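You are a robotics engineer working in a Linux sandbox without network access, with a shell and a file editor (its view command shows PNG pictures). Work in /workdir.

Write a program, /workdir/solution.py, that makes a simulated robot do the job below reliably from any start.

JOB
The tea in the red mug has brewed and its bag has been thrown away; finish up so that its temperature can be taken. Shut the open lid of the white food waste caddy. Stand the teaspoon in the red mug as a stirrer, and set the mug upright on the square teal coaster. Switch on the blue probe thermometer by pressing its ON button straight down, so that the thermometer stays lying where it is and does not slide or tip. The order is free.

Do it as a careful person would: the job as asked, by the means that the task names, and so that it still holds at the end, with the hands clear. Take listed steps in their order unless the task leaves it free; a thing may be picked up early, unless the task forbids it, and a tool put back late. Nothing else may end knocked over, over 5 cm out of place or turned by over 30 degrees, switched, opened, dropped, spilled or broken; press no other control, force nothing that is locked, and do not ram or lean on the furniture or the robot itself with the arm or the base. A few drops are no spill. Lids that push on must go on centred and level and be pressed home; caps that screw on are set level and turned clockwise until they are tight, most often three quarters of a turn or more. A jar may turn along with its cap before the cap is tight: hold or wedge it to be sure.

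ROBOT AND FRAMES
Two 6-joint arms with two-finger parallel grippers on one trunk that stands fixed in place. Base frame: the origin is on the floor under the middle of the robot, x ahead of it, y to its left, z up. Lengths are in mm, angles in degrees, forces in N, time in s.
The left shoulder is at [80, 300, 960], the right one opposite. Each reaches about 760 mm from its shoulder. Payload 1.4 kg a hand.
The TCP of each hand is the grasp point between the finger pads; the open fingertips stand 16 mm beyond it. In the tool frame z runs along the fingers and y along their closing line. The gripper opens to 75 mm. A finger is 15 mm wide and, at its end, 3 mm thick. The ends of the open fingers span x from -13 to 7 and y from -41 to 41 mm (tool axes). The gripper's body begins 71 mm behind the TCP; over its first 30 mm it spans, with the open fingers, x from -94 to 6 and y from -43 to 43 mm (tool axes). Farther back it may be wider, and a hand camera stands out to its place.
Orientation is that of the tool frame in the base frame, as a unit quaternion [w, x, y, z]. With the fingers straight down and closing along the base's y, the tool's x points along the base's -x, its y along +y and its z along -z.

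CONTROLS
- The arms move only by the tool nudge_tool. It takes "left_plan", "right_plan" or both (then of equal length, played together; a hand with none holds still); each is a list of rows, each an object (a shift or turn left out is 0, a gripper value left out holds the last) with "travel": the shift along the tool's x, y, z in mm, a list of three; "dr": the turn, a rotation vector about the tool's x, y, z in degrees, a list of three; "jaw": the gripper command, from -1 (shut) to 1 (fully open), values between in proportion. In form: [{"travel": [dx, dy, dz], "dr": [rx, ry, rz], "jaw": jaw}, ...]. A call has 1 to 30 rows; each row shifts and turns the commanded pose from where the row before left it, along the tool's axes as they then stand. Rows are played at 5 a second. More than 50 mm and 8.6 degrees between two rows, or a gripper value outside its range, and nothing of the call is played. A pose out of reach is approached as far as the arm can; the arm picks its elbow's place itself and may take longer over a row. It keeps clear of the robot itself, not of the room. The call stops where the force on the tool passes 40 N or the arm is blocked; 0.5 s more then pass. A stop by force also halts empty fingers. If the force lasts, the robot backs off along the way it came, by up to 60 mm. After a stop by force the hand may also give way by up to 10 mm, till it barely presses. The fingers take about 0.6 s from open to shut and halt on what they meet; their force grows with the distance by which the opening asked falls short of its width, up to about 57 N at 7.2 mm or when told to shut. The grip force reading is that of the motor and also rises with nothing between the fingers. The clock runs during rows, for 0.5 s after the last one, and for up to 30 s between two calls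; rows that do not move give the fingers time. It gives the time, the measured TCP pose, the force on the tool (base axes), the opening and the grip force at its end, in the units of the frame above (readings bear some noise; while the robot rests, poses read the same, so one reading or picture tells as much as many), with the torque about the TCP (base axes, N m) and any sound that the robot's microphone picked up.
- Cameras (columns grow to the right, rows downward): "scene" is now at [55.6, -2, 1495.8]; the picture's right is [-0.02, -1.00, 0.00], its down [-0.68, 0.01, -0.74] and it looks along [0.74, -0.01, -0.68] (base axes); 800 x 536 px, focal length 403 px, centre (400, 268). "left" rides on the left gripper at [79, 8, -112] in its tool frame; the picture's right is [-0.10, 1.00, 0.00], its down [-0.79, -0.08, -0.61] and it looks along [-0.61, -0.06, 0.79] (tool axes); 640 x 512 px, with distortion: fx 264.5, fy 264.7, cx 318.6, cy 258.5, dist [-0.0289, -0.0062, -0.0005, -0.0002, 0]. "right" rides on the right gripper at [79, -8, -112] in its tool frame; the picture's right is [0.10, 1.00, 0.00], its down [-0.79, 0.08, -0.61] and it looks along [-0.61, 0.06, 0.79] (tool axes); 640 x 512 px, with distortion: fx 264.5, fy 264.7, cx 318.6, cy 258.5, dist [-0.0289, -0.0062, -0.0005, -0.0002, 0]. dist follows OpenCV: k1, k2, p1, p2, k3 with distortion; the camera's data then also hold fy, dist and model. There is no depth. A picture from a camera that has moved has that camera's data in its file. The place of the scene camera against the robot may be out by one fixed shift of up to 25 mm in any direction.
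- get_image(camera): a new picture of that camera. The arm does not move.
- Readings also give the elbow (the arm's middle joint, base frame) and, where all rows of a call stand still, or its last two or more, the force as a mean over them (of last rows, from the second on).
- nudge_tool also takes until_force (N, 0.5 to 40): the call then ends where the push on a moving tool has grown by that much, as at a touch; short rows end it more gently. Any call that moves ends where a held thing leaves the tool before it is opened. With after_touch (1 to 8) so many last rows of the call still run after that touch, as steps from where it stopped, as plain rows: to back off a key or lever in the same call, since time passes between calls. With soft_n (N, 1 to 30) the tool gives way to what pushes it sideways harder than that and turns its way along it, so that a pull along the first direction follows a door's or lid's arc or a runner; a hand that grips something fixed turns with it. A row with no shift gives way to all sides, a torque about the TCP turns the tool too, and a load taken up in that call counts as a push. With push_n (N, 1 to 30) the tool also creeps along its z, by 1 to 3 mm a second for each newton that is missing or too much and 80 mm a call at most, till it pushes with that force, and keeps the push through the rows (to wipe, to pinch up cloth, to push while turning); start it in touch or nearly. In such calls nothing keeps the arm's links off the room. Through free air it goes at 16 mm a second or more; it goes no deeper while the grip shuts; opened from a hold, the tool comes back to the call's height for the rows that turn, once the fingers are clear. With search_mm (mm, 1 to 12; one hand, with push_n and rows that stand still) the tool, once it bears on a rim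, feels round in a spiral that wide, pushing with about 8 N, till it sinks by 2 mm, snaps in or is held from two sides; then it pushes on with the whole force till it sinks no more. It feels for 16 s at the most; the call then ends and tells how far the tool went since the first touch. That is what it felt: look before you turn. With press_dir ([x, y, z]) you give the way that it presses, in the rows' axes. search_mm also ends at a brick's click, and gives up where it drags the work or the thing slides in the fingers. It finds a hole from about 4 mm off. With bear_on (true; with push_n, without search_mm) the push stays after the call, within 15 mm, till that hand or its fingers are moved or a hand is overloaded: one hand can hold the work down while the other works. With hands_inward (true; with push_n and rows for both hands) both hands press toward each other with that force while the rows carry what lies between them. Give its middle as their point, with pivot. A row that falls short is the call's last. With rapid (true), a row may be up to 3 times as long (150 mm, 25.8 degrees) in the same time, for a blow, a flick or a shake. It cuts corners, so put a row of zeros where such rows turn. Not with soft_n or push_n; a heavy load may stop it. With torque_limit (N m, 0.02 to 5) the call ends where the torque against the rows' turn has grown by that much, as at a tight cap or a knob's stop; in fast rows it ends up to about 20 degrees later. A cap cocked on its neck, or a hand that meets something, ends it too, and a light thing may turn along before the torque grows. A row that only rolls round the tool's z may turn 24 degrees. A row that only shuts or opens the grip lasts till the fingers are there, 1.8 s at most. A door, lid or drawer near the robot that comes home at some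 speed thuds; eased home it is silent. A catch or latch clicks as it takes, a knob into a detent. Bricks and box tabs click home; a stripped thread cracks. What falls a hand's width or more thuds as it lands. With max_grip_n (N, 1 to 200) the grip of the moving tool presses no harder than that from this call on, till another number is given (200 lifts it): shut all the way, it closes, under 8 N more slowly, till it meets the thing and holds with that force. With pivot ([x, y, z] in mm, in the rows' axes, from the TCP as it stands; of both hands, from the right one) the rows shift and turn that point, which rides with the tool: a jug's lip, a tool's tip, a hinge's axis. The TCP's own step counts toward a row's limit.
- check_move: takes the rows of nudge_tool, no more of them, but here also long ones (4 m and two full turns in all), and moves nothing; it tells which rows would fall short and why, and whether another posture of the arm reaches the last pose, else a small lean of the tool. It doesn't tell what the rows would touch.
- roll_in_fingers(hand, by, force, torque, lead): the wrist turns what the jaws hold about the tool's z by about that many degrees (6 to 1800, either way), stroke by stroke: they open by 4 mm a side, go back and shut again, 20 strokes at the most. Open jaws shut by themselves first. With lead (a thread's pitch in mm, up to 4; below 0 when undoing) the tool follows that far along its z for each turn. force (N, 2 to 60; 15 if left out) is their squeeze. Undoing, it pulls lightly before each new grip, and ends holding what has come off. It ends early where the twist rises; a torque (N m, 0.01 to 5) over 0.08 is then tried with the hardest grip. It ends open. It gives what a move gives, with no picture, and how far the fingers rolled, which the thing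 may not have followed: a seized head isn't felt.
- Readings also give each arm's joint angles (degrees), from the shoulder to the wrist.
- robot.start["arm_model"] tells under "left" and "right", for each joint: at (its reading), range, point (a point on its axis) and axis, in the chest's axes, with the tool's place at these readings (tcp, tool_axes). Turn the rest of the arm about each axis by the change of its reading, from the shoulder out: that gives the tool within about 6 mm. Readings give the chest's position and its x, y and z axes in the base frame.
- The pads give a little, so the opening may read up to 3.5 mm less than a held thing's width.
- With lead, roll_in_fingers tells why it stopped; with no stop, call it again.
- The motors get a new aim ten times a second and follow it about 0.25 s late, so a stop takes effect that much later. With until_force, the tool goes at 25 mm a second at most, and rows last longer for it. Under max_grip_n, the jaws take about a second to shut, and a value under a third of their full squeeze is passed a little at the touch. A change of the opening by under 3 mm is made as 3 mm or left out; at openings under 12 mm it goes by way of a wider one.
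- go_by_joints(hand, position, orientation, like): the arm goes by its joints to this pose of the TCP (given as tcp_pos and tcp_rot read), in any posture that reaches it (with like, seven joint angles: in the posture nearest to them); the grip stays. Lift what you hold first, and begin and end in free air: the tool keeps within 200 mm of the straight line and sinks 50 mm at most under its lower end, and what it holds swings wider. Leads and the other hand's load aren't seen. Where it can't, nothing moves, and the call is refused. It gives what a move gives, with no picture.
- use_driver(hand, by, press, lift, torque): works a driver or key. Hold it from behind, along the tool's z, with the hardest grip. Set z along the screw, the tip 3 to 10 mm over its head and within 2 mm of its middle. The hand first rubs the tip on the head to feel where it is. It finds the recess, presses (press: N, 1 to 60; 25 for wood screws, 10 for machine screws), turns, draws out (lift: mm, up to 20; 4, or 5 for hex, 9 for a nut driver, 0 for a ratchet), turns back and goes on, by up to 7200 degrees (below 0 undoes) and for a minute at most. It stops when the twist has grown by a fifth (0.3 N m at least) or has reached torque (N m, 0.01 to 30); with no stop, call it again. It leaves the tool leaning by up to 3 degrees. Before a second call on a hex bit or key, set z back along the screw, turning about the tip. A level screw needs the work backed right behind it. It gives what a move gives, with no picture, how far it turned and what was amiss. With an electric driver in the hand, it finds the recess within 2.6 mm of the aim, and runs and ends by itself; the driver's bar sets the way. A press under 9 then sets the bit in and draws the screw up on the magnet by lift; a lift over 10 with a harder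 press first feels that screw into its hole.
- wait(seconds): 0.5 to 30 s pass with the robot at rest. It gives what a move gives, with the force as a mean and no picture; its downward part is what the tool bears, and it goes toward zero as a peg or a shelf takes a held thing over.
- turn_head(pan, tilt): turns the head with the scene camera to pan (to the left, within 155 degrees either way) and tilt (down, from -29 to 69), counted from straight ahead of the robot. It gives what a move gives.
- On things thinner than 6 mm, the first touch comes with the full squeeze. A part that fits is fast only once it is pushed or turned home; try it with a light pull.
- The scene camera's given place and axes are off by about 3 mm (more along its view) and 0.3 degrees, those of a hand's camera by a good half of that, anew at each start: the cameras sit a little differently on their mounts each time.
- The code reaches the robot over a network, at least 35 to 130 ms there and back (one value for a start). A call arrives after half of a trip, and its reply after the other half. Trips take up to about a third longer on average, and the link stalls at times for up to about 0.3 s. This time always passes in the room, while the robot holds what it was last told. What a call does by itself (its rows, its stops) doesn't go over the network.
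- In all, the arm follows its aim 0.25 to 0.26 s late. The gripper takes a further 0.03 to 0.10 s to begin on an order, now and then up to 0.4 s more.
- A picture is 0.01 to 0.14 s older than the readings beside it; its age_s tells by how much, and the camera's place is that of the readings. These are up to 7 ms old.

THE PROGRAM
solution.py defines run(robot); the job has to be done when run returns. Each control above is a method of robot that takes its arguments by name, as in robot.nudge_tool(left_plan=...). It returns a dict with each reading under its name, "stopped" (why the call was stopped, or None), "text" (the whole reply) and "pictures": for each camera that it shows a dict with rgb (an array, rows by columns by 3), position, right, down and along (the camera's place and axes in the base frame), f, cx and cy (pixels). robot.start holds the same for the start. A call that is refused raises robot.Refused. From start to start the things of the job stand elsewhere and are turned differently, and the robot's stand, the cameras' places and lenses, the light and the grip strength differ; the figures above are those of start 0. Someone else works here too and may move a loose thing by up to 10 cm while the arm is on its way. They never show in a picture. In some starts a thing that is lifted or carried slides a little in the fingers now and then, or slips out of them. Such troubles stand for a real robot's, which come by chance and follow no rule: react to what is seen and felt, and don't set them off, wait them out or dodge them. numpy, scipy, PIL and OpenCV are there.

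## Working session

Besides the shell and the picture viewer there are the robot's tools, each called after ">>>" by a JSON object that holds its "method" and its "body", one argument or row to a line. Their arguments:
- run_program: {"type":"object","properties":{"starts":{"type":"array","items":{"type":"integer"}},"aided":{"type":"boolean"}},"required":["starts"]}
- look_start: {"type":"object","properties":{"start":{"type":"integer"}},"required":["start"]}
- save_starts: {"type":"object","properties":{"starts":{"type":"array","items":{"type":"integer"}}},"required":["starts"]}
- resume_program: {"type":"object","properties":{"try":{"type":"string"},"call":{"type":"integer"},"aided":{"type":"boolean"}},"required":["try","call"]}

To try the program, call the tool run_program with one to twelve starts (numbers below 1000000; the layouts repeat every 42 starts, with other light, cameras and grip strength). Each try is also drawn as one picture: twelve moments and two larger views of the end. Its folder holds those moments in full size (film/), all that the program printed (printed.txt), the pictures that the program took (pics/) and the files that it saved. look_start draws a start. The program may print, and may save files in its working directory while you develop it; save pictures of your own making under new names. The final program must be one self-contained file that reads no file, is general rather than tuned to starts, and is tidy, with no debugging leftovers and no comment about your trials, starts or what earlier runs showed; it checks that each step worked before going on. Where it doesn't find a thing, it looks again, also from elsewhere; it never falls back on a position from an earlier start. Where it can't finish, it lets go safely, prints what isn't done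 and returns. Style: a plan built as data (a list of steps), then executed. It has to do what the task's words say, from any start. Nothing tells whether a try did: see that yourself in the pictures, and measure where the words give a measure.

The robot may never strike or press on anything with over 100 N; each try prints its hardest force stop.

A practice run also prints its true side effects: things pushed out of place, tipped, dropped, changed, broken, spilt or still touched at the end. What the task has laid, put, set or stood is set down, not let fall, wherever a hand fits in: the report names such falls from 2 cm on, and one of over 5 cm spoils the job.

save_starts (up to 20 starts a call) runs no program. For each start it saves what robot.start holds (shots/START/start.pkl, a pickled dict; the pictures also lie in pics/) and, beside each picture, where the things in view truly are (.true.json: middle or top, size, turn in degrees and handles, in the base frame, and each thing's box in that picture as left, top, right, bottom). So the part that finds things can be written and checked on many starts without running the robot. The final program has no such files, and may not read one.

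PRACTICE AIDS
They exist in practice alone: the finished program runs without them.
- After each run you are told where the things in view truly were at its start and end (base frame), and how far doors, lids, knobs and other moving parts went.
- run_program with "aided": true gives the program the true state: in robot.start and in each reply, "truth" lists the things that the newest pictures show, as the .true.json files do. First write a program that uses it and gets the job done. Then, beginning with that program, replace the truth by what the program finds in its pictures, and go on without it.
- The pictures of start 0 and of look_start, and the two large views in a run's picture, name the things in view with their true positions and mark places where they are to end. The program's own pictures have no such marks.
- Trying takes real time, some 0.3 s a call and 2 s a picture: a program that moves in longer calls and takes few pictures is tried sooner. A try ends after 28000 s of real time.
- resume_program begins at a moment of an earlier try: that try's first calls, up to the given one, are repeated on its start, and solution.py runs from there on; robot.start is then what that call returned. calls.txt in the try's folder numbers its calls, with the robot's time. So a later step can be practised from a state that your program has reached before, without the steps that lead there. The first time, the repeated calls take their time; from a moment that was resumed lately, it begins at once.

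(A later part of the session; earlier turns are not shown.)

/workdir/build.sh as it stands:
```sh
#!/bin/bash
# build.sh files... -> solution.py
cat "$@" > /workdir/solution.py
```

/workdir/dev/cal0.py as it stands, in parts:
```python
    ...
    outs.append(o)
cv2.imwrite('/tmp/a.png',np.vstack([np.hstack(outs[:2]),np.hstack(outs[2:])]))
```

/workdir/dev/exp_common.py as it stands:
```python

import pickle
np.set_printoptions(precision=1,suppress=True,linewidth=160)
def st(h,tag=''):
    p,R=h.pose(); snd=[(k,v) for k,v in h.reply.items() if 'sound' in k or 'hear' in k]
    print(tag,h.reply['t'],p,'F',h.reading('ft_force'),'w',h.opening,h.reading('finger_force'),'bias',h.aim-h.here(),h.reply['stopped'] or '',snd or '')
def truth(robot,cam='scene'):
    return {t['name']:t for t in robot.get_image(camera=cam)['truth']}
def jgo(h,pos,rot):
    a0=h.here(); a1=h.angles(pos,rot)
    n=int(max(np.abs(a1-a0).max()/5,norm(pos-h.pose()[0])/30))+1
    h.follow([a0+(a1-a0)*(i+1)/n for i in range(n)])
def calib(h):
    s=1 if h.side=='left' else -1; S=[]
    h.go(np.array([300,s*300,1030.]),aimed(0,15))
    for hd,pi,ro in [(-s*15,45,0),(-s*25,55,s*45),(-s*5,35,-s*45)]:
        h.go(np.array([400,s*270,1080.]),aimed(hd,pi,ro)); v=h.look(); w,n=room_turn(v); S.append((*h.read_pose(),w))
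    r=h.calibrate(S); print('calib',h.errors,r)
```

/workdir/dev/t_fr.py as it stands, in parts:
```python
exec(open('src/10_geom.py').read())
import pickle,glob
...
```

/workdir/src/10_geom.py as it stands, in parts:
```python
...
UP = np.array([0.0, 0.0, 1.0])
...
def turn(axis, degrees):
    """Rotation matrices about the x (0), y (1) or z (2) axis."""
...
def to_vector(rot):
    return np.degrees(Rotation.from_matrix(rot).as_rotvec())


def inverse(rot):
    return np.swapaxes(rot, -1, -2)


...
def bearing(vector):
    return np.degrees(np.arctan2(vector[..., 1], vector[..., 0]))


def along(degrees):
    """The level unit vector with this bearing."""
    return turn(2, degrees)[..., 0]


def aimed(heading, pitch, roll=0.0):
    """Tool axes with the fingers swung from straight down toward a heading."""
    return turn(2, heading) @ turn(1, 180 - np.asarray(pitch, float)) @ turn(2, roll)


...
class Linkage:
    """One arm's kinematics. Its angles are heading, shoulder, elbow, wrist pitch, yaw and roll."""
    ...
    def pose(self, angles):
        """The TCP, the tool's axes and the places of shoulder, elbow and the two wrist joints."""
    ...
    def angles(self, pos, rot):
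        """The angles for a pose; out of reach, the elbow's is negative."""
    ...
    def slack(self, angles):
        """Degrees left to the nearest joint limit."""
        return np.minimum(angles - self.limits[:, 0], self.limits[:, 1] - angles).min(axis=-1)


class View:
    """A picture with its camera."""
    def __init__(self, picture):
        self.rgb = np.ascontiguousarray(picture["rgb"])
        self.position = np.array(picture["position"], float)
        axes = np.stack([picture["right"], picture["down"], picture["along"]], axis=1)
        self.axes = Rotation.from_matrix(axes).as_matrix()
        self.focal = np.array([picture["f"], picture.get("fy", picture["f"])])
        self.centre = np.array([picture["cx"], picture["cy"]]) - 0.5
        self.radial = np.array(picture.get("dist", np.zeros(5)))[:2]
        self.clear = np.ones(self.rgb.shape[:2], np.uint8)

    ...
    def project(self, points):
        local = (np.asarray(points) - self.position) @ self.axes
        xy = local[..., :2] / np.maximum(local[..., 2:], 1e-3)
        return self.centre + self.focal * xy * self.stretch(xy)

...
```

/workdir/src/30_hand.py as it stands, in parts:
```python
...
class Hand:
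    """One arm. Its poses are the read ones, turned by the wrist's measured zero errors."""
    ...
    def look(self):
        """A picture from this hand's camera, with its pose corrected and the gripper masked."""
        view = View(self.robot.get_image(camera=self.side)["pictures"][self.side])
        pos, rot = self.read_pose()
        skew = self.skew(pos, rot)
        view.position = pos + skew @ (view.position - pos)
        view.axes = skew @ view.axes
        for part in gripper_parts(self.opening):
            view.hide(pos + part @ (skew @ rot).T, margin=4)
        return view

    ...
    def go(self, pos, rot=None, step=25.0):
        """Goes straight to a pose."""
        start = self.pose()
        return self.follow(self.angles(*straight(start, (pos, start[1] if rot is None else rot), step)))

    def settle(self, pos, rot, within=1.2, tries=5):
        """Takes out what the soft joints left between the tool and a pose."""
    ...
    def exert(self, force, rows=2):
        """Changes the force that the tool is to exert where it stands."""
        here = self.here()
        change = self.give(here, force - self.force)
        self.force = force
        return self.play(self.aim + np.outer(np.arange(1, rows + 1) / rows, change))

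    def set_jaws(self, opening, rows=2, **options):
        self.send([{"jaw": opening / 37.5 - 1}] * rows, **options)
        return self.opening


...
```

```bash
cd /workdir; cat runs/007_start6/printed.txt | head -22;  cat runs/007_start1/printed.txt | head -22
```

```text
calib [ 0.5  0.   0.  -1.   0.5 -4.6] 0.05020495138478953
D 681.9523434880272
[ 0.7  0.2 41.4] 1.1546412046301517
[ 1.3  2.5 -0.9] 1.0430497199284756
at grasp 25.3 [704.1 -63.  985.9] F [8.3, 2.3, -0.8] w 29.7 0.1 bias [-0.  -0.7  0.3  1.3 -0.2 -0.3]  
shut 27.0 [703.8 -62.3 987.6] F [4.1, 1.3, 0.6] w 11.2 51.0 bias [-0.1 -0.6  0.5  1.1 -0.1 -0.3]  
([705.0, -35.0, 947.0], -11.0, 1, [900.0, 994.0])
give/N [  0.   -4.8  -3.3 -12.   -0.1   0.2]
lift 28.1 [703.5 -61.8 988.4] F [5.8, 1.7, -0.2] w 11.2 51.1 bias [-0.1 -1.   0.3 -0.2 -0.1 -0.3]  
    [0. 0. 0.] ([705.0, -35.0, 947.0], -11.0, 1, [900.0, 994.0])
lift 29.3 [704.  -62.6 988.7] F [-1.2, -0.2, -2.6] w 11.2 51.1 bias [ 0.  -1.5  0.1 -1.5  0.1 -0.3]  
    [0.1 0.  0.1] ([705.0, -35.0, 947.0], -11.0, 1, [900.0, 994.0])
lift 30.5 [703.9 -62.  989.1] F [-4.4, -2.0, -3.8] w 11.2 51.2 bias [-0.  -2.  -0.1 -2.8  0.  -0.3]  
    [0.1 0.  0.1] ([705.0, -35.0, 947.0], -12.0, 1, [900.0, 995.0])
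lift 31.7 [704.  -62.5 991.6] F [3.7, 0.7, -3.1] w 10.6 51.0 bias [-0.  -2.3 -0.5 -4.  -0.  -0.2]  
    [ 0.1 -0.2  0. ] ([707.0, -35.0, 949.0], -13.0, 3, [899.0, 998.0])
lift 32.9 [704.5 -62.7 993.8] F [6.1, 1.7, -3.9] w 9.9 50.9 bias [ 0.  -2.5 -1.3 -4.4  0.   0. ]  
    [ 0.2 -0.8  0.1] ([710.0, -35.0, 950.0], -14.0, 5, [899.0, 1002.0])
lift 34.1 [705.  -61.5 995.9] F [-6.9, -3.4, -6.6] w 9.2 51.2 bias [-0.1 -3.  -1.3 -5.5 -0.   0.4]  
    [-0.1 -1.3  0.3] ([713.0, -35.0, 952.0], -16.0, 8, [898.0, 1007.0])
4.710626285325487
up 38.5 [ 704.1  -62.2 1012.3] F [-7.3, -2.9, -5.0] w 8.2 51.2 bias [ 0.1 -1.5 -1.1 -5.8 -0.1  0.4]  
calib [-0.3  0.   0.  -1.4 -1.4 -1.6] 0.07360311074702208
D 607.3269595747009
[-0.2 -0.7 38.7] 0.861759236717876
[-0.8 -0.5 -4. ] 1.099376526779435
at grasp 24.2 [618.5 -54.6 981.2] F [6.0, 3.4, 2.8] w 30.5 0.1 bias [-0.  -0.4  0.3 -0.3  0.2 -0. ]  
shut 25.8 [618.  -53.9 980.5] F [6.1, 3.1, 2.7] w 8.6 58.7 bias [-0.1 -0.3 -0.2  0.1  0.2 -0.1]  
([605.0, -5.0, 946.0], 74.0, 1, [900.0, 993.0])
give/N [ 0.  -4.2 -2.9 -9.1  0.1  0. ]
lift 27.0 [617.9 -53.9 980.9] F [-0.6, 0.7, -2.1] w 8.6 59.6 bias [-0.1 -0.5 -0.8 -0.6  0.3 -0.2]  
    [ 0.2 -0.1 -0.1] ([605.0, -5.0, 947.0], 74.0, 1, [900.0, 994.0])
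lift 28.2 [617.1 -54.  982. ] F [-5.5, -2.8, -4.3] w 8.6 58.7 bias [-0.1 -1.  -0.5 -2.3  0.3 -0.1]  
    [-0.   0.2 -0. ] ([604.0, -6.0, 947.0], 74.0, 2, [899.0, 994.0])
lift 29.4 [617.6 -54.8 982.5] F [-2.4, -0.5, -3.1] w 8.6 58.8 bias [-0.  -1.5 -0.6 -3.3  0.4 -0.1]  
    [-0.   0.1 -0. ] ([604.0, -6.0, 947.0], 74.0, 2, [899.0, 995.0])
lift 30.5 [618.  -55.3 983.7] F [3.9, 2.2, -3.2] w 8.6 58.5 bias [ 0.1 -1.9 -0.8 -4.2  0.5  0.2]  
    [-0.1 -0.   0.2] ([604.0, -7.0, 947.0], 74.0, 2, [899.0, 995.0])
lift 31.7 [620.2 -55.3 985.2] F [6.8, 3.3, -1.5] w 8.6 59.1 bias [-0.  -2.1 -1.5 -4.1 -0.1  0.5]  
    [-0.3 -1.  -0. ] ([607.0, -8.0, 948.0], 74.0, 3, [899.0, 997.0])
lift 32.9 [621.  -53.8 987.2] F [6.3, 2.6, -3.1] w 8.6 59.2 bias [-0.2 -2.5 -1.8 -4.6 -0.3  0.4]  
    [-0.2 -1.5 -0.1] ([609.0, -7.0, 950.0], 73.0, 3, [901.0, 998.0])
lift 34.0 [626.1 -54.6 996.4] F [-5.6, -1.3, -8.1] w 8.6 58.8 bias [ 0.1 -2.8 -1.2 -5.  -0.2  0.6]  
    [ 0.4 -2.9 -0.2] ([614.0, -5.0, 959.0], 74.0, 5, [910.0, 1009.0])
```

```bash
cd /workdir; cat > dev/t_fing.py <<'E'
exec(open('src/10_geom.py').read())
import pickle
log=pickle.load(open('runs/003_start0/log.pkl','rb'))
def toolview(p):
    q=dict(p); q['position']=[79,-8,-112]; 
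    q['right']=[0.0995,.995,0];q['down']=[-.7866,.0787,-.6124];q['along']=[-.6093,.0609,.7906]
    return View(q)
def rect(v,o,a,b,ra,rb,s=4):
    A,B=np.meshgrid(np.arange(*ra,1/s),np.arange(*rb,1/s))
    uv=v.project(np.array(o)+A[...,None]*a+B[...,None]*b).astype('f4')
    im=cv2.remap(v.rgb,uv[...,0],uv[...,1],cv2.INTER_CUBIC)[...,::-1]
    im=(255*(im/255)**.6).astype('u1').copy()
    for x in range(int(np.ceil(ra[0]/10))*10,int(ra[1]),10):
        X=int((x-ra[0])*s); cv2.line(im,(X,0),(X,6),(0,255,255)); 
        if x%20==0: cv2.putText(im,str(x),(X-10,18),0,.35,(0,255,255))
        for y in range(int(np.ceil(rb[0]/10))*10,int(rb[1]),10): im[int((y-rb[0])*s),X]=(0,255,255)
    for y in range(int(np.ceil(rb[0]/10))*10,int(rb[1]),10): cv2.putText(im,str(y),(2,int((y-rb[0])*s)+4),0,.35,(0,255,255))
    return im
if __name__=='__main__':
    v=toolview([l for l in log if l[1]=='right'][6][2]['pictures']['right'])
    X,Y,Z=np.eye(3)
    a=rect(v,[0,-37.5,0],X,Z,(-90,30),(-90,30)); b=rect(v,[0,37.5,0],X,Z,(-90,30),(-90,30))
    v2=toolview([l for l in log if l[1]=='right'][7][2]['pictures']['right'])
    c=rect(v2,[6,0,0],Y,Z,(-60,60),(-90,30))
    cv2.imwrite('/tmp/a.png',np.hstack([a,b,c]))
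E
python3 dev/t_fing.py
cat > dev/e4.py <<'E'
def mugs(robot,cam='right'):
    m=truth(robot,cam).get('mug'); return (m['centre'],m['yaw'],m['tilt'],m['foot_top_z']) if m else None
def run(robot):
    h=Hand(robot,'right'); calib(h); log=[]
    T={t['name']:t for t in robot.start['truth']}
    mug=T['mug']; c=np.array(mug['centre'])-19.5*along(mug['yaw']); c[2]=900; hd=mug['yaw']+180
    for p,R in [(c+UP*95-along(hd)*130+along(hd-90)*60,aimed(hd+20,50)),(c+UP*90-along(hd)*70+along(hd-90)*130,aimed(hd+45,55))]:
        jgo(h,p,R); log.append(h.look())
    R=aimed(hd,58); g=c+UP*66-along(hd)*65
    h.set_jaws(36); jgo(h,g-R[:,2]*55,R); h.settle(g-R[:,2]*55,R); log.append(h.look())
    h.go(g,R,step=6); print(h.pose()[0]-g,h.settle(g,R)); st(h,'at grasp')
    h.set_jaws(0,rows=4); st(h,'shut'); print(mugs(robot))
    g,R=h.pose(); h.exert(UP*4.8,rows=5); st(h,'loaded'); print(mugs(robot))
    h.go(g+UP*20,R,step=5); st(h,'up'); print(h.settle(g+UP*20,R)); st(h,'up'); print(mugs(robot))
    h.reply=robot.wait(seconds=15); st(h,'waited'); print(mugs(robot))
    h.go(g+UP*20+along(hd-90)*100,turn(2,-8)@R,step=12); st(h,'side'); print(mugs(robot))
    h.go(g+UP*20,R,step=12); st(h,'back'); print(mugs(robot))
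    h.go(g,R,step=4); st(h,'down'); h.exert(UP*0,rows=5); st(h,'unloaded'); print(mugs(robot))
    h.set_jaws(30); st(h,'open'); h.go(g-R[:,2]*55,R,step=8); print(mugs(robot))
    jgo(h,np.array([380,-300,1060.]),aimed(0,30))
    h=Hand(robot,'left'); calib(h); sp=T['teaspoon']; c=np.array(sp['centre']); y=sp['yaw']
    h.set_jaws(75)
    for p,R in [(c+UP*55+along(y)*-60,aimed(y+180,20)),(c+UP*30+along(y+90)*50,aimed(y+90,20)),(c+UP*30+along(y-90)*50,aimed(y-90,20)),(c+UP*70+along(y+90)*-80,aimed(y+90,60)),(c+UP*70+along(y-90)*-80,aimed(y-90,60)),(c+UP*55+along(y)*60,aimed(y,20))]:
        if h.linkage.slack(h.angles(p,R))>2: jgo(h,p+UP*0,R); log.append(h.look())
    pickle.dump(([v.__dict__ for v in log],T),open('log.pkl','wb'))
E
./build.sh src/10_geom.py src/30_hand.py dev/exp_common.py dev/e4.py
```

```text
(no output)
```

View /tmp/a.png

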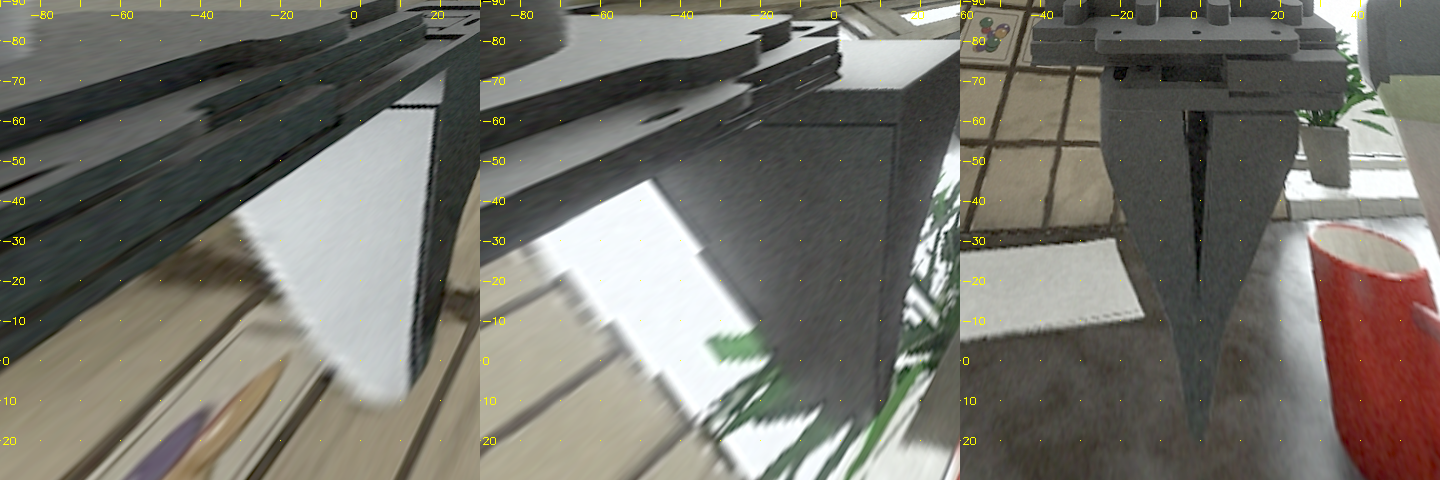

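>>> {"method": "run_program", "body": {
  "starts": [5],
  "aided": true
}}

```text
start 5: the program ran to its end; ended at 91 s after 58 calls; force stops 0; side effects: none; picture: runs/008_start5/film.png
truly, at the start (base frame, mm): caddy lid middle [708.0, 200.0, 1155.0], turned to 75.0 degrees (shut 0.0, open 75.0); probe thermometer button middle [445.0, -316.0, 918.0], slid to -0.0 (shut 0.0, open 3.0); teaspoon middle [432.0, 138.0, 905.0], turned -22.0 degrees; mug middle [634.0, -41.0, 946.0], turned -167.0 degrees; coaster middle [605.0, -207.0, 903.0], turned -110.0 degrees; probe thermometer middle [451.0, -225.0, 908.0], turned 86.0 degrees; cleaning cloth middle [521.0, 515.0, 906.0], its own corners [[493.0, 642.0, 904.0], [458.0, 406.0, 904.0], [461.0, 405.0, 906.0], [495.0, 639.0, 906.0]], 56% lying open; food waste caddy middle [660.0, 200.0, 1008.0], turned -90.0 degrees; dishwasher door middle [430.0, 450.0, 520.0], turned to -0.0 degrees (shut 0.0, open 88.0); end cupboard door middle [409.0, -137.0, 511.0], turned to 0.0 degrees (shut 0.0, open 105.0)
truly, at the end (base frame, mm): caddy lid middle [708.0, 200.0, 1155.0], turned to 75.0 degrees (shut 0.0, open 75.0); probe thermometer button middle [445.0, -316.0, 918.0], slid to -0.0 (shut 0.0, open 3.0); teaspoon middle [432.0, 138.0, 905.0], turned -22.0 degrees; mug middle [632.0, -41.0, 946.0], turned -169.0 degrees; coaster middle [605.0, -207.0, 903.0], turned -110.0 degrees; probe thermometer middle [451.0, -225.0, 908.0], turned 86.0 degrees; food waste caddy middle [660.0, 200.0, 1008.0], turned -90.0 degrees; cleaning cloth middle [521.0, 515.0, 906.0], its own corners [[493.0, 642.0, 904.0], [458.0, 406.0, 904.0], [461.0, 405.0, 906.0], [495.0, 639.0, 906.0]],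 56% lying open
truly, parts that move: caddy lid turns from 0 (shut) to 75 (open) degrees: 75 at the start, 75 to 75 on the way, 75 at the end; probe thermometer button slides from 0 (shut) to 3 (open) mm: -0 at the start, -0 to -0 on the way, -0 at the end; dishwasher door turns from 0 (shut) to 88 (open) degrees: -0 at the start, -0 to -0 on the way, -0 at the end; end cupboard door turns from 0 (shut) to 105 (open) degrees: 0 at the start, 0 to 0 on the way, 0 at the end
calib [-0.3  0.   0.  -0.5 -1.2  0.7] 0.13791626992803546
[-0.3  0.3  5.6] 0.9841740356958285
at grasp 27.2 [590.4 -51.5 965.4] F [2.5, 2.0, 1.4] w 36.0 0.0 bias [-0.   0.7 -0.1  0.5  0.4  0.2]  
shut 28.7 [590.4 -51.6 965.4] F [-0.6, -0.2, 2.0] w 10.6 49.7 bias [-0.1  0.6 -0.   0.3 -0.  -0.1]  
([634.0, -41.0, 946.0], -167.0, 0, [900.0, 992.0])
loaded 30.3 [591.5 -51.9 966.8] F [-6.3, -3.1, -5.5] w 10.6 49.7 bias [-0.  -1.3 -1.4 -4.3  0.5 -0.2]  
([634.0, -41.0, 946.0], -167.0, 0, [900.0, 992.0])
up 31.7 [587.7 -52.1 975.7] F [-3.5, -1.6, -8.1] w 10.6 50.5 bias [ 0.2 -2.8 -2.1 -4.9  0.8 -0.2]  
1.0295630140986767
up 34.0 [590.  -50.7 985.1] F [0.5, 0.0, -6.0] w 10.6 49.8 bias [-0.  -2.9 -2.1 -5.7  0.5  0.4]  
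([634.0, -42.0, 963.0], -167.0, 1, [916.0, 1010.0])
waited 49.6 [590.6 -50.4 987.3] F [2.1, 0.8, -5.8] w 10.6 50.1 bias [-0.  -2.9 -1.7 -6.   0.4  0.3]  
([634.0, -41.0, 965.0], -167.0, 1, [919.0, 1012.0])
side 52.0 [ 613.3 -148.2  985.6] F [5.8, 2.4, -3.0] w 10.6 49.8 bias [-0.2 -2.8 -1.4 -5.4  0.4  0.1]  
([657.0, -143.0, 965.0], -175.0, 0, [918.0, 1011.0])
back 54.4 [588.4 -53.1 989.4] F [-7.0, -3.8, -5.8] w 10.6 49.7 bias [ 0.3 -1.  -2.4 -4.8  1.2  0.4]  
([630.0, -45.0, 965.0], -167.0, 4, [915.0, 1016.0])
down 56.4 [592.7 -50.2 972.2] F [0.0, -0.7, -0.4] w 10.6 50.3 bias [ 0.2 -0.9 -0.8 -5.1  0.8  0.5]  
unloaded 57.9 [592.1 -49.8 970.4] F [0.8, -0.5, 2.7] w 10.6 50.0 bias [ 0.1  1.   0.4 -0.1  0.1  0.4]  
([635.0, -42.0, 949.0], -167.0, 3, [899.0, 999.0])
open 60.0 [592.6 -50.8 970.4] F [0.0, 0.0, 0.6] w 30.5 0.1 bias [ 0.2  1.   0.4 -0.1  0.1  0.3]  
([632.0, -41.0, 946.0], -169.0, 0, [900.0, 992.0])
calib [-0.1  0.   0.  -2.  -1.  -2.4] 0.14175016330698464
```

```bash
cd /workdir; cat > dev/t_shape.py <<'E'
exec(open('dev/t_fing.py').read().split("if __name__")[0])
L,T=pickle.load(open('runs/008_start5/log.pkl','rb'))
def mk(d):
    v=View.__new__(View); v.__dict__.update(d); return v
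V=[mk(d) for d in L]; print(len(V))
mug=T['mug']; c=np.array(mug['centre'])-19.5*along(mug['yaw']); c[2]=900
a=[rect(V[i],c,along(mug['yaw']),-UP,(-50,90),(-110,10),3.5) for i in (0,1)]
sp=T['teaspoon']; s=np.array(sp['centre']); y=sp['yaw']
b=[rect(v,s-UP*2,along(y),along(y+90),(-80,80),(-22,22),3.0625) for v in V[3:]]
b2=[rect(v,s-UP*5,along(y),-UP,(-80,80),(-30,14),3.0625) for v in V[3:]]
cv2.imwrite('/tmp/a.png',np.vstack([np.hstack(a)]+[np.hstack(x)[:,:980] for x in zip(b,b2)]))
for v in V[3:]: print((v.position-s)@np.stack([along(y),along(y+90),UP],1))
E
python3 dev/t_shape.py
```

```text
6
[ -8.9729551  -61.96037249 110.39909266]
[  6.88927048  63.81227549 108.21036361]
[-51.4869785    6.81856627 134.98372854]
```

View /tmp/a.png

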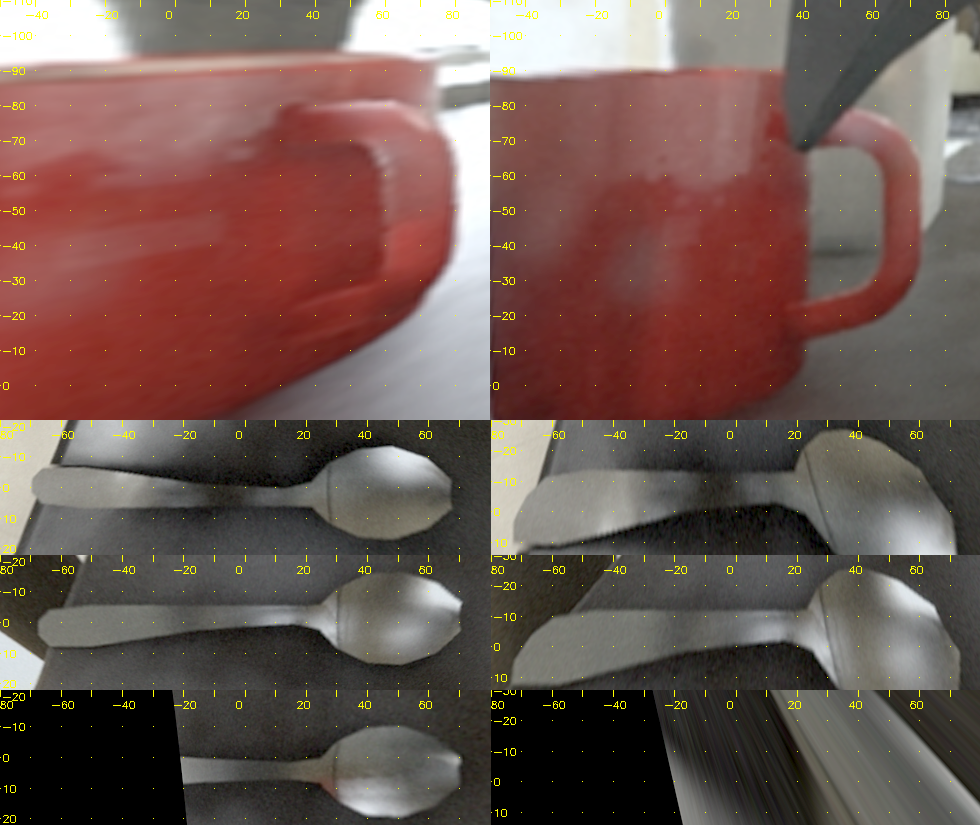

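```bash
cd /workdir; cat > dev/e5.py <<'E'
def sps(robot,cam='scene'):
    m=truth(robot,cam).get('teaspoon'); return (m['centre'],m['yaw'],m['tilt'],m['foot_top_z']) if m else None
def run(robot):
    T={t['name']:t for t in robot.start['truth']}; log=[]
    cy=T['food waste caddy']['centre']; cy=np.array([cy[0],cy[1],0])
    h=Hand(robot,'right'); calib(h)
    for p,R in [(cy+[-110,-330,1170],aimed(60,55)),(cy+[-150,-260,1230],aimed(50,60))]:
        print(h.linkage.slack(h.angles(p,R))); jgo(h,p,R); log.append(h.look())
    jgo(h,np.array([330,-350,1060.]),aimed(-10,30))
    h=Hand(robot,'left'); calib(h); sp=T['teaspoon']; c=np.array(sp['centre']); y=sp['yaw']; c[2]=900
    for al in (0,-10,-20,-28):
        R=aimed(y+180,-al); low=np.array([[7,0,14],[2,0,16],[-5,0,15]])@R.T; low=low[np.argmin(low[:,2])]
        g=c-along(y)*46-low
        if h.linkage.slack(h.angles(g+UP*25,R))>3: break
    print('alpha',al)
    h.set_jaws(26); jgo(h,g+UP*70,aimed(y+180,20-al)); h.go(g+UP*20,R); h.settle(g+UP*20,R); h.look()
    h.go(g+UP*5,R,step=4); h.settle(g+UP*5,R); st(h,'over')
    h.go(g-UP*3,R,step=3); st(h,'down'); h.exert(-UP*2); st(h,'press'); h.exert(-UP*3); st(h,'press'); print(g); h.look()
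    h.set_jaws(0,rows=4); st(h,'shut'); print(sps(robot,'left'))
    h.exert(UP*0); h.go(g+UP*30,R,step=6); st(h,'up'); print(sps(robot,'left'))
    S=R.T@along(y); tipT=R.T@(c+along(y)*67+UP*7-g); print(S,tipT)
    mug=T['mug']; m=np.array(mug['centre'])-19.5*along(mug['yaw']); m[2]=907
    hd=bearing(m-h.linkage.base); R2=aimed(hd,90-al-14); P=lambda z:m-along(hd)*12+UP*z-R2@tipT
    jgo(h,g+UP*110,aimed(y+180,30-al)); jgo(h,P(120)-along(hd)*60,R2); st(h,'turned'); h.go(P(105),R2); h.settle(P(105),R2); h.look(); print(sps(robot))
    for z in (40,5,-3,-10): h.go(P(z),R2,step=8); h.settle(P(z),R2,tries=1); st(h,z); print(P(z),sps(robot))
    h.look(); h.set_jaws(26); print(sps(robot)); h.go(P(35)-along(hd)*50,R2,step=10); print(sps(robot,'left'))
    jgo(h,np.array([380,300,1060.]),aimed(0,40)); print(sps(robot))
    pickle.dump(([v.__dict__ for v in log],T),open('log.pkl','wb'))
E
./build.sh src/10_geom.py src/30_hand.py dev/exp_common.py dev/e5.py
```

```text
(no output)
```

>>> {"method": "run_program", "body": {
  "starts": [14,2],
  "aided": true
}}

```text
start 14: the program ran to its end; ended at 79 s after 69 calls; force stops 0; side effects: none; picture: runs/009_start14/film.png
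truly, at the start (base frame, mm): caddy lid middle [708.0, 200.0, 1155.0], turned to 75.0 degrees (shut 0.0, open 75.0); probe thermometer button middle [541.0, -285.0, 918.0], slid to -0.0 (shut 0.0, open 3.0); teaspoon middle [429.0, 122.0, 905.0], turned 110.0 degrees; mug middle [657.0, -22.0, 946.0], turned 113.0 degrees; coaster middle [670.0, -298.0, 903.0], turned 73.0 degrees; probe thermometer middle [497.0, -205.0, 908.0], turned 119.0 degrees; cleaning cloth middle [521.0, 515.0, 906.0], its own corners [[493.0, 642.0, 904.0], [458.0, 406.0, 904.0], [461.0, 405.0, 906.0], [495.0, 639.0, 906.0]], 56% lying open; food waste caddy middle [660.0, 200.0, 1008.0], turned -90.0 degrees; dishwasher door middle [430.0, 450.0, 520.0], turned to -0.0 degrees (shut 0.0, open 88.0); end cupboard door middle [409.0, -137.0, 511.0], turned to 0.0 degrees (shut 0.0, open 105.0)
truly, at the end (base frame, mm): caddy lid middle [693.0, 216.0, 1155.0], turned to 75.0 degrees (shut 0.0, open 75.0); probe thermometer button middle [541.0, -285.0, 918.0], slid to -0.0 (shut 0.0, open 3.0); teaspoon middle [682.0, -54.0, 969.0], turned 149.0 degrees; mug middle [656.0, -22.0, 946.0], turned 112.0 degrees; coaster middle [670.0, -298.0, 903.0], turned 73.0 degrees; probe thermometer middle [497.0, -205.0, 908.0], turned 119.0 degrees; food waste caddy middle [652.0, 240.0, 1008.0], turned -120.0 degrees; cleaning cloth middle [521.0, 515.0, 906.0], its own corners [[493.0, 642.0, 904.0], [458.0, 406.0, 904.0], [461.0, 405.0, 906.0], [495.0, 639.0, 906.0]], 56% lying open
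truly, parts that move: caddy lid turns from 0 (shut) to 75 (open) degrees: 75 at the start, 75 to 75 on the way, 75 at the end; probe thermometer button slides from 0 (shut) to 3 (open) mm: -0 at the start, -0 to -0 on the way, -0 at the end; dishwasher door turns from 0 (shut) to 88 (open) degrees: -0 at the start, -0 to -0 on the way, -0 at the end; end cupboard door turns from 0 (shut) to 105 (open) degrees: 0 at the start, 0 to 0 on the way, 0 at the end
calib [ 0.4  0.   0.  -0.4 -0.2 -2.4] 0.04351401325790882
-24.870444567512887
-21.806163788370917
calib [ 0.1  0.   0.   1.7 -1.9 -0.9] 0.07422666710043335
alpha -10
over 48.0 [444.1  80.3 920.6] F [5.9, -3.7, 1.1] w 26.4 0.0 bias [ 0.1 -1.   0.5 -0.1  0.2 -0. ]  
down 49.2 [444.2  78.7 918.7] F [6.7, -3.0, 5.1] w 26.4 0.1 bias [-0.   0.2  1.4 -1.3  0.3  0.2]  
press 50.3 [443.8  78.8 918. ] F [-5.5, 3.3, 0.9] w 26.4 0.1 bias [-0.   0.9  1.5 -1.   0.4  0.2]  
press 51.5 [443.8  78.7 917.8] F [-4.3, 2.9, 2.3] w 26.4 0.0 bias [-0.   1.   1.8 -1.1  0.4  0.3]  
[444.5  79.5 916.1]
shut 53.0 [439.4  77.8 917.6] F [1.8, -1.3, 6.2] w 11.4 55.1 bias [ 0.2  1.1  1.7 -1.7  0.1  0.5]  
([426.0, 121.0, 905.0], 108.0, 1, [900.0, 910.0])
up 55.6 [447.7  76.5 941.8] F [-0.8, 0.1, -0.2] w 11.4 55.3 bias [ 0.4  0.3 -0.6  0.8 -0.2  0.4]  
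([434.0, 118.0, 928.0], 109.0, 3, [922.0, 934.0])
[ 1.   0.  -0.2] [112.1   0.  -10.5]
turned 60.3 [ 616.2  -13.9 1141.2] F [-1.3, 1.9, -0.1] w 11.4 55.1 bias [-0.   0.4  0.2 -1.4  0.  -0.5]  
([675.0, -49.0, 1068.0], 148.0, 77, [1002.0, 1135.0])
40 66.3 [ 669.2  -43.5 1049.3] F [3.0, -1.6, -1.2] w 11.2 55.0 bias [ 0.2 -0.5 -0.5 -0.7  0.3 -0.2]  
[ 670.1  -43.  1058.1] ([673.0, -47.0, 995.0], 149.0, 76, [928.0, 1061.0])
5 68.4 [ 669.8  -45.2 1025.4] F [6.8, -3.0, 2.4] w 11.2 54.9 bias [ 0.3  0.1  0.8 -0.5  0.3  0. ]  
[ 670.1  -43.  1023.1] ([675.0, -49.0, 971.0], 148.0, 77, [905.0, 1038.0])
-3 70.2 [ 670.2  -43.9 1023.7] F [-3.0, 1.6, 1.2] w 11.2 55.2 bias [ 0.1  1.2  0.2  2.1 -0.  -0.1]  
[ 670.1  -43.  1015.1] ([675.0, -49.0, 972.0], 150.0, 78, [905.0, 1038.0])
-10 72.0 [ 671.1  -43.7 1022.1] F [-1.3, 1.4, 4.9] w 11.2 55.2 bias [0.1 2.3 0.6 4.8 0.4 0.2]  
[ 670.1  -43.  1008.1] ([675.0, -49.0, 971.0], 149.0, 77, [905.0, 1038.0])
([683.0, -53.0, 969.0], 150.0, 70, [904.0, 1033.0])
([682.0, -54.0, 969.0], 149.0, 70, [904.0, 1033.0])
([682.0, -54.0, 969.0], 149.0, 70, [904.0, 1033.0])

start 2: the program ran to its end; ended at 81 s after 62 calls; force stops 0; side effects: none; picture: runs/009_start2/film.png
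truly, at the start (base frame, mm): caddy lid middle [758.0, 150.0, 1155.0], turned to 75.0 degrees (shut 0.0, open 75.0); probe thermometer button middle [505.0, -184.0, 918.0], slid to -0.0 (shut 0.0, open 3.0); teaspoon middle [526.0, 79.0, 905.0], turned 162.0 degrees; mug middle [534.0, -42.0, 946.0], turned 46.0 degrees; coaster middle [723.0, -271.0, 903.0], turned -129.0 degrees; probe thermometer middle [483.0, -273.0, 908.0], turned -104.0 degrees; cleaning cloth middle [571.0, 465.0, 906.0], its own corners [[543.0, 592.0, 904.0], [508.0, 356.0, 904.0], [511.0, 355.0, 906.0], [545.0, 589.0, 906.0]], 56% lying open; dishwasher door middle [480.0, 400.0, 520.0], turned to -0.0 degrees (shut 0.0, open 88.0); end cupboard door middle [459.0, -187.0, 511.0], turned to 0.0 degrees (shut 0.0, open 105.0); food waste caddy middle [710.0, 150.0, 1008.0], turned -90.0 degrees
truly, at the end (base frame, mm): caddy lid middle [758.0, 150.0, 1155.0], turned to 75.0 degrees (shut 0.0, open 75.0); probe thermometer button middle [505.0, -184.0, 918.0], slid to -0.0 (shut 0.0, open 3.0); teaspoon middle [546.0, -69.0, 972.0], turned 136.0 degrees; mug middle [534.0, -42.0, 946.0], turned 46.0 degrees; coaster middle [723.0, -271.0, 903.0], turned -129.0 degrees; probe thermometer middle [483.0, -273.0, 908.0], turned -104.0 degrees; cleaning cloth middle [571.0, 465.0, 906.0], its own corners [[543.0, 592.0, 904.0], [508.0, 356.0, 904.0], [511.0, 355.0, 906.0], [545.0, 589.0, 906.0]], 56% lying open; food waste caddy middle [710.0, 150.0, 1008.0], turned -90.0 degrees
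truly, parts that move: caddy lid turns from 0 (shut) to 75 (open) degrees: 75 at the start, 75 to 75 on the way, 75 at the end; probe thermometer button slides from 0 (shut) to 3 (open) mm: -0 at the start, -0 to -0 on the way, -0 at the end; dishwasher door turns from 0 (shut) to 88 (open) degrees: -0 at the start, -0 to -0 on the way, -0 at the end; end cupboard door turns from 0 (shut) to 105 (open) degrees: 0 at the start, 0 to 0 on the way, 0 at the end
calib [-0.5  0.   0.   2.3  0.7 -0.1] 0.05511012661941139
-38.80718930338483
-28.33732856434794
calib [-0.2  0.   0.   3.  -0.7  1.4] 0.0545417783025664
alpha -28
over 45.1 [569.6  64.2 924.4] F [-9.0, 5.1, 1.0] w 26.1 0.4 bias [ 0.2  2.1 -0.8  1.  -0.5  0.2]  
down 46.5 [569.7  64.8 923.8] F [3.7, -2.3, 10.7] w 26.1 0.0 bias [ 0.1  3.3  0.1  0.2 -0.7  0.2]  
press 47.5 [570.1  64.8 923.2] F [3.6, -1.9, 10.2] w 26.1 0.0 bias [ 0.2  3.7  1.1  0.9 -0.6  0.1]  
press 48.5 [569.9  64.8 922.8] F [-2.6, 0.2, 9.2] w 26.1 0.2 bias [ 0.1  4.2  1.   1.6 -0.7  0.1]  
[569.4  64.9 915.6]
shut 50.2 [569.5  64.  922.6] F [-6.6, 3.0, 7.5] w 11.3 52.3 bias [ 0.3  4.2  1.   1.6 -0.6  0.1]  
([527.0, 81.0, 905.0], 161.0, 1, [900.0, 910.0])
up 52.7 [571.   64.2 925.7] F [-10.1, 3.7, -2.0] w 11.3 51.7 bias [ 0.3  1.4 -1.4  1.8 -0.5 -0.1]  
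([527.0, 81.0, 907.0], 162.0, 3, [900.0, 915.0])
[ 0.9 -0.  -0.5] [103.5  -0.  -45.2]
turned 58.7 [ 478.6  -22.9 1137.4] F [5.1, -3.4, -2.2] w 11.3 51.7 bias [-0.3 -0.7  0.2 -0.7  0.2 -0.1]  
([539.0, -62.0, 1061.0], 141.0, 75, [995.0, 1127.0])
40 63.3 [ 526.7  -60.7 1058.4] F [-0.6, -0.1, 2.2] w 11.3 51.8 bias [ 0.2  0.6  0.3 -0.5  0.3 -0.2]  
[ 525.9  -60.2 1058.4] ([539.0, -64.0, 996.0], 142.0, 75, [930.0, 1062.0])
5 65.8 [ 523.2  -59.7 1049.9] F [-2.8, 1.4, 9.7] w 11.3 52.5 bias [0.1 3.1 1.3 3.4 0.3 0.2]  
[ 525.9  -60.2 1023.4] ([540.0, -64.0, 991.0], 140.0, 79, [924.0, 1058.0])
-3 68.3 [ 523.3  -58.6 1048.7] F [-9.1, 7.2, 18.6] w 11.3 52.1 bias [0.  5.8 2.2 9.9 0.1 0.2]  
[ 525.9  -60.2 1015.4] ([541.0, -65.0, 993.0], 139.0, 81, [926.0, 1060.0])
-10 71.5 [ 518.3  -55.6 1057.1] F [-4.1, 3.5, 4.7] w 11.3 52.2 bias [0. 0. 0. 0. 0. 0.] stopped in row 1 (left hand): the arm was blocked (hand on something outside); the commanded pose is now the measured one 
[ 525.9  -60.2 1008.4] ([539.0, -63.0, 996.0], 139.0, 83, [929.0, 1064.0])
([546.0, -69.0, 972.0], 136.0, 78, [905.0, 1039.0])
([546.0, -69.0, 972.0], 136.0, 78, [905.0, 1039.0])
([546.0, -69.0, 972.0], 136.0, 78, [905.0, 1039.0])
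```

```bash
cd /workdir; cat > dev/t_pos.py <<'E'
exec(open('src/10_geom.py').read())
import pickle
np.set_printoptions(precision=1,suppress=True,linewidth=160)
A=pickle.load(open('/tmp/err1.pkl','rb')); D=[]
for run,(rows,st) in A.items():
    rows=[r for r in rows if r[5]<.2]; L=Linkage(st['arm_model']['right'],np.array(st['chest position']))
    a=np.array([L.angles(r[4],r[3]) for r in rows]); dp=np.array([r[1] for r in rows]); w=np.array([r[2] for r in rows])
    E=lambda x:np.bincount([0,3,4,5],x,6)
    x=least_squares(lambda x:np.r_[(to_vector(L.pose(a+E(x))[1]@inverse(L.pose(a)[1]))-w).ravel(),.2*x/[.7,2,2,5]],np.zeros(4)).x
    eff=L.pose(a+E(x))[0]-L.pose(a)[0]; c=(eff-dp)
    print(run,x,'raw rms',np.sqrt((dp**2).mean(0)),'c',c.mean(0),'sd',c.std(0)); D.append((L,E(x),a,dp))
    for nm,ref in [('start',L.angles(np.array([306,-300,885.]),aimed(0,0))),('work',L.angles(np.array([480,-200,950.]),aimed(15,20)))]:
        print('   ',nm,L.pose(ref+E(x))[0]-L.pose(ref)[0])
    for j in (0,3,4,5):
        e=np.eye(6)[j]*E(x)[j]; print('      j',j,(L.pose(a+e)[0]-L.pose(a)[0]).mean(0),end='')
    print()
E
python3 dev/t_pos.py
cat > dev/t_lid.py <<'E'
exec(open('dev/t_fing.py').read().split("if __name__")[0])
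def mk(d):
    v=View.__new__(View); v.__dict__.update(d); return v
o=[]
for r in ('009_start14','009_start2'):
    L,T=pickle.load(open(f'runs/{r}/log.pkl','rb')); c=np.array(T['food waste caddy']['centre']); c[2]=1100
    v=mk(L[0]); print(v.position-c)
    o.append(np.hstack([rect(v,c,np.eye(3)[0],-UP,(-110,130),(-170,40),2),rect(v,c+[0,-85,0],np.eye(3)[0],-UP,(-110,130),(-170,40),2),cv2.resize(v.rgb[::-1,::-1,::-1],(525,420))]))
cv2.imwrite('/tmp/a.png',np.vstack(o))
E
python3 dev/t_lid.py
```

```text
004_start0 [-0.8  0.8 -0.5  5.9] raw rms [3.5 1.6 2.3] c [-2.9 -1.  -2.1] sd [1.4 1.6 0.7]
    start [-3.2  2.8  0.7]
    work [-3.4 -0.5 -0.4]
      j 0 [ 0.9 -5.7  0. ]      j 3 [-3.1 -0.4 -1.5]      j 4 [-0.3  1.5  0.2]      j 5 [-1.1  3.5  0.2]
004_start3 [-0.3 -0.3  1.   2.4] raw rms [4.2 1.8 3.2] c [ 4.7 -3.6 -2.4] sd [1.3 1.6 2. ]
    start [ 1.3 -2.  -0.2]
    work [ 1.8 -2.5  0.2]
      j 0 [-0.  -2.3  0. ]      j 3 [ 1.  -0.1  0.6]      j 4 [ 0.2 -2.7 -0.4]      j 5 [-0.4  1.4  0.1]
004_start4 [-0.2  1.6 -1.9  5.9] raw rms [3.1 2.7 3.1] c [-8.2  7.6 -2.6] sd [0.9 2.1 0.6]
    start [-6.5  9.3  1.6]
    work [-8.6  6.9 -0.7]
      j 0 [ 0.  -1.8  0. ]      j 3 [-5.5  0.2 -3.5]      j 4 [-0.6  5.4  0.9]      j 5 [-0.6  3.5  0.4]
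[-196.30430292 -459.23217141    2.30456853]
[-222.13955714 -457.51437132  -21.55965842]
```

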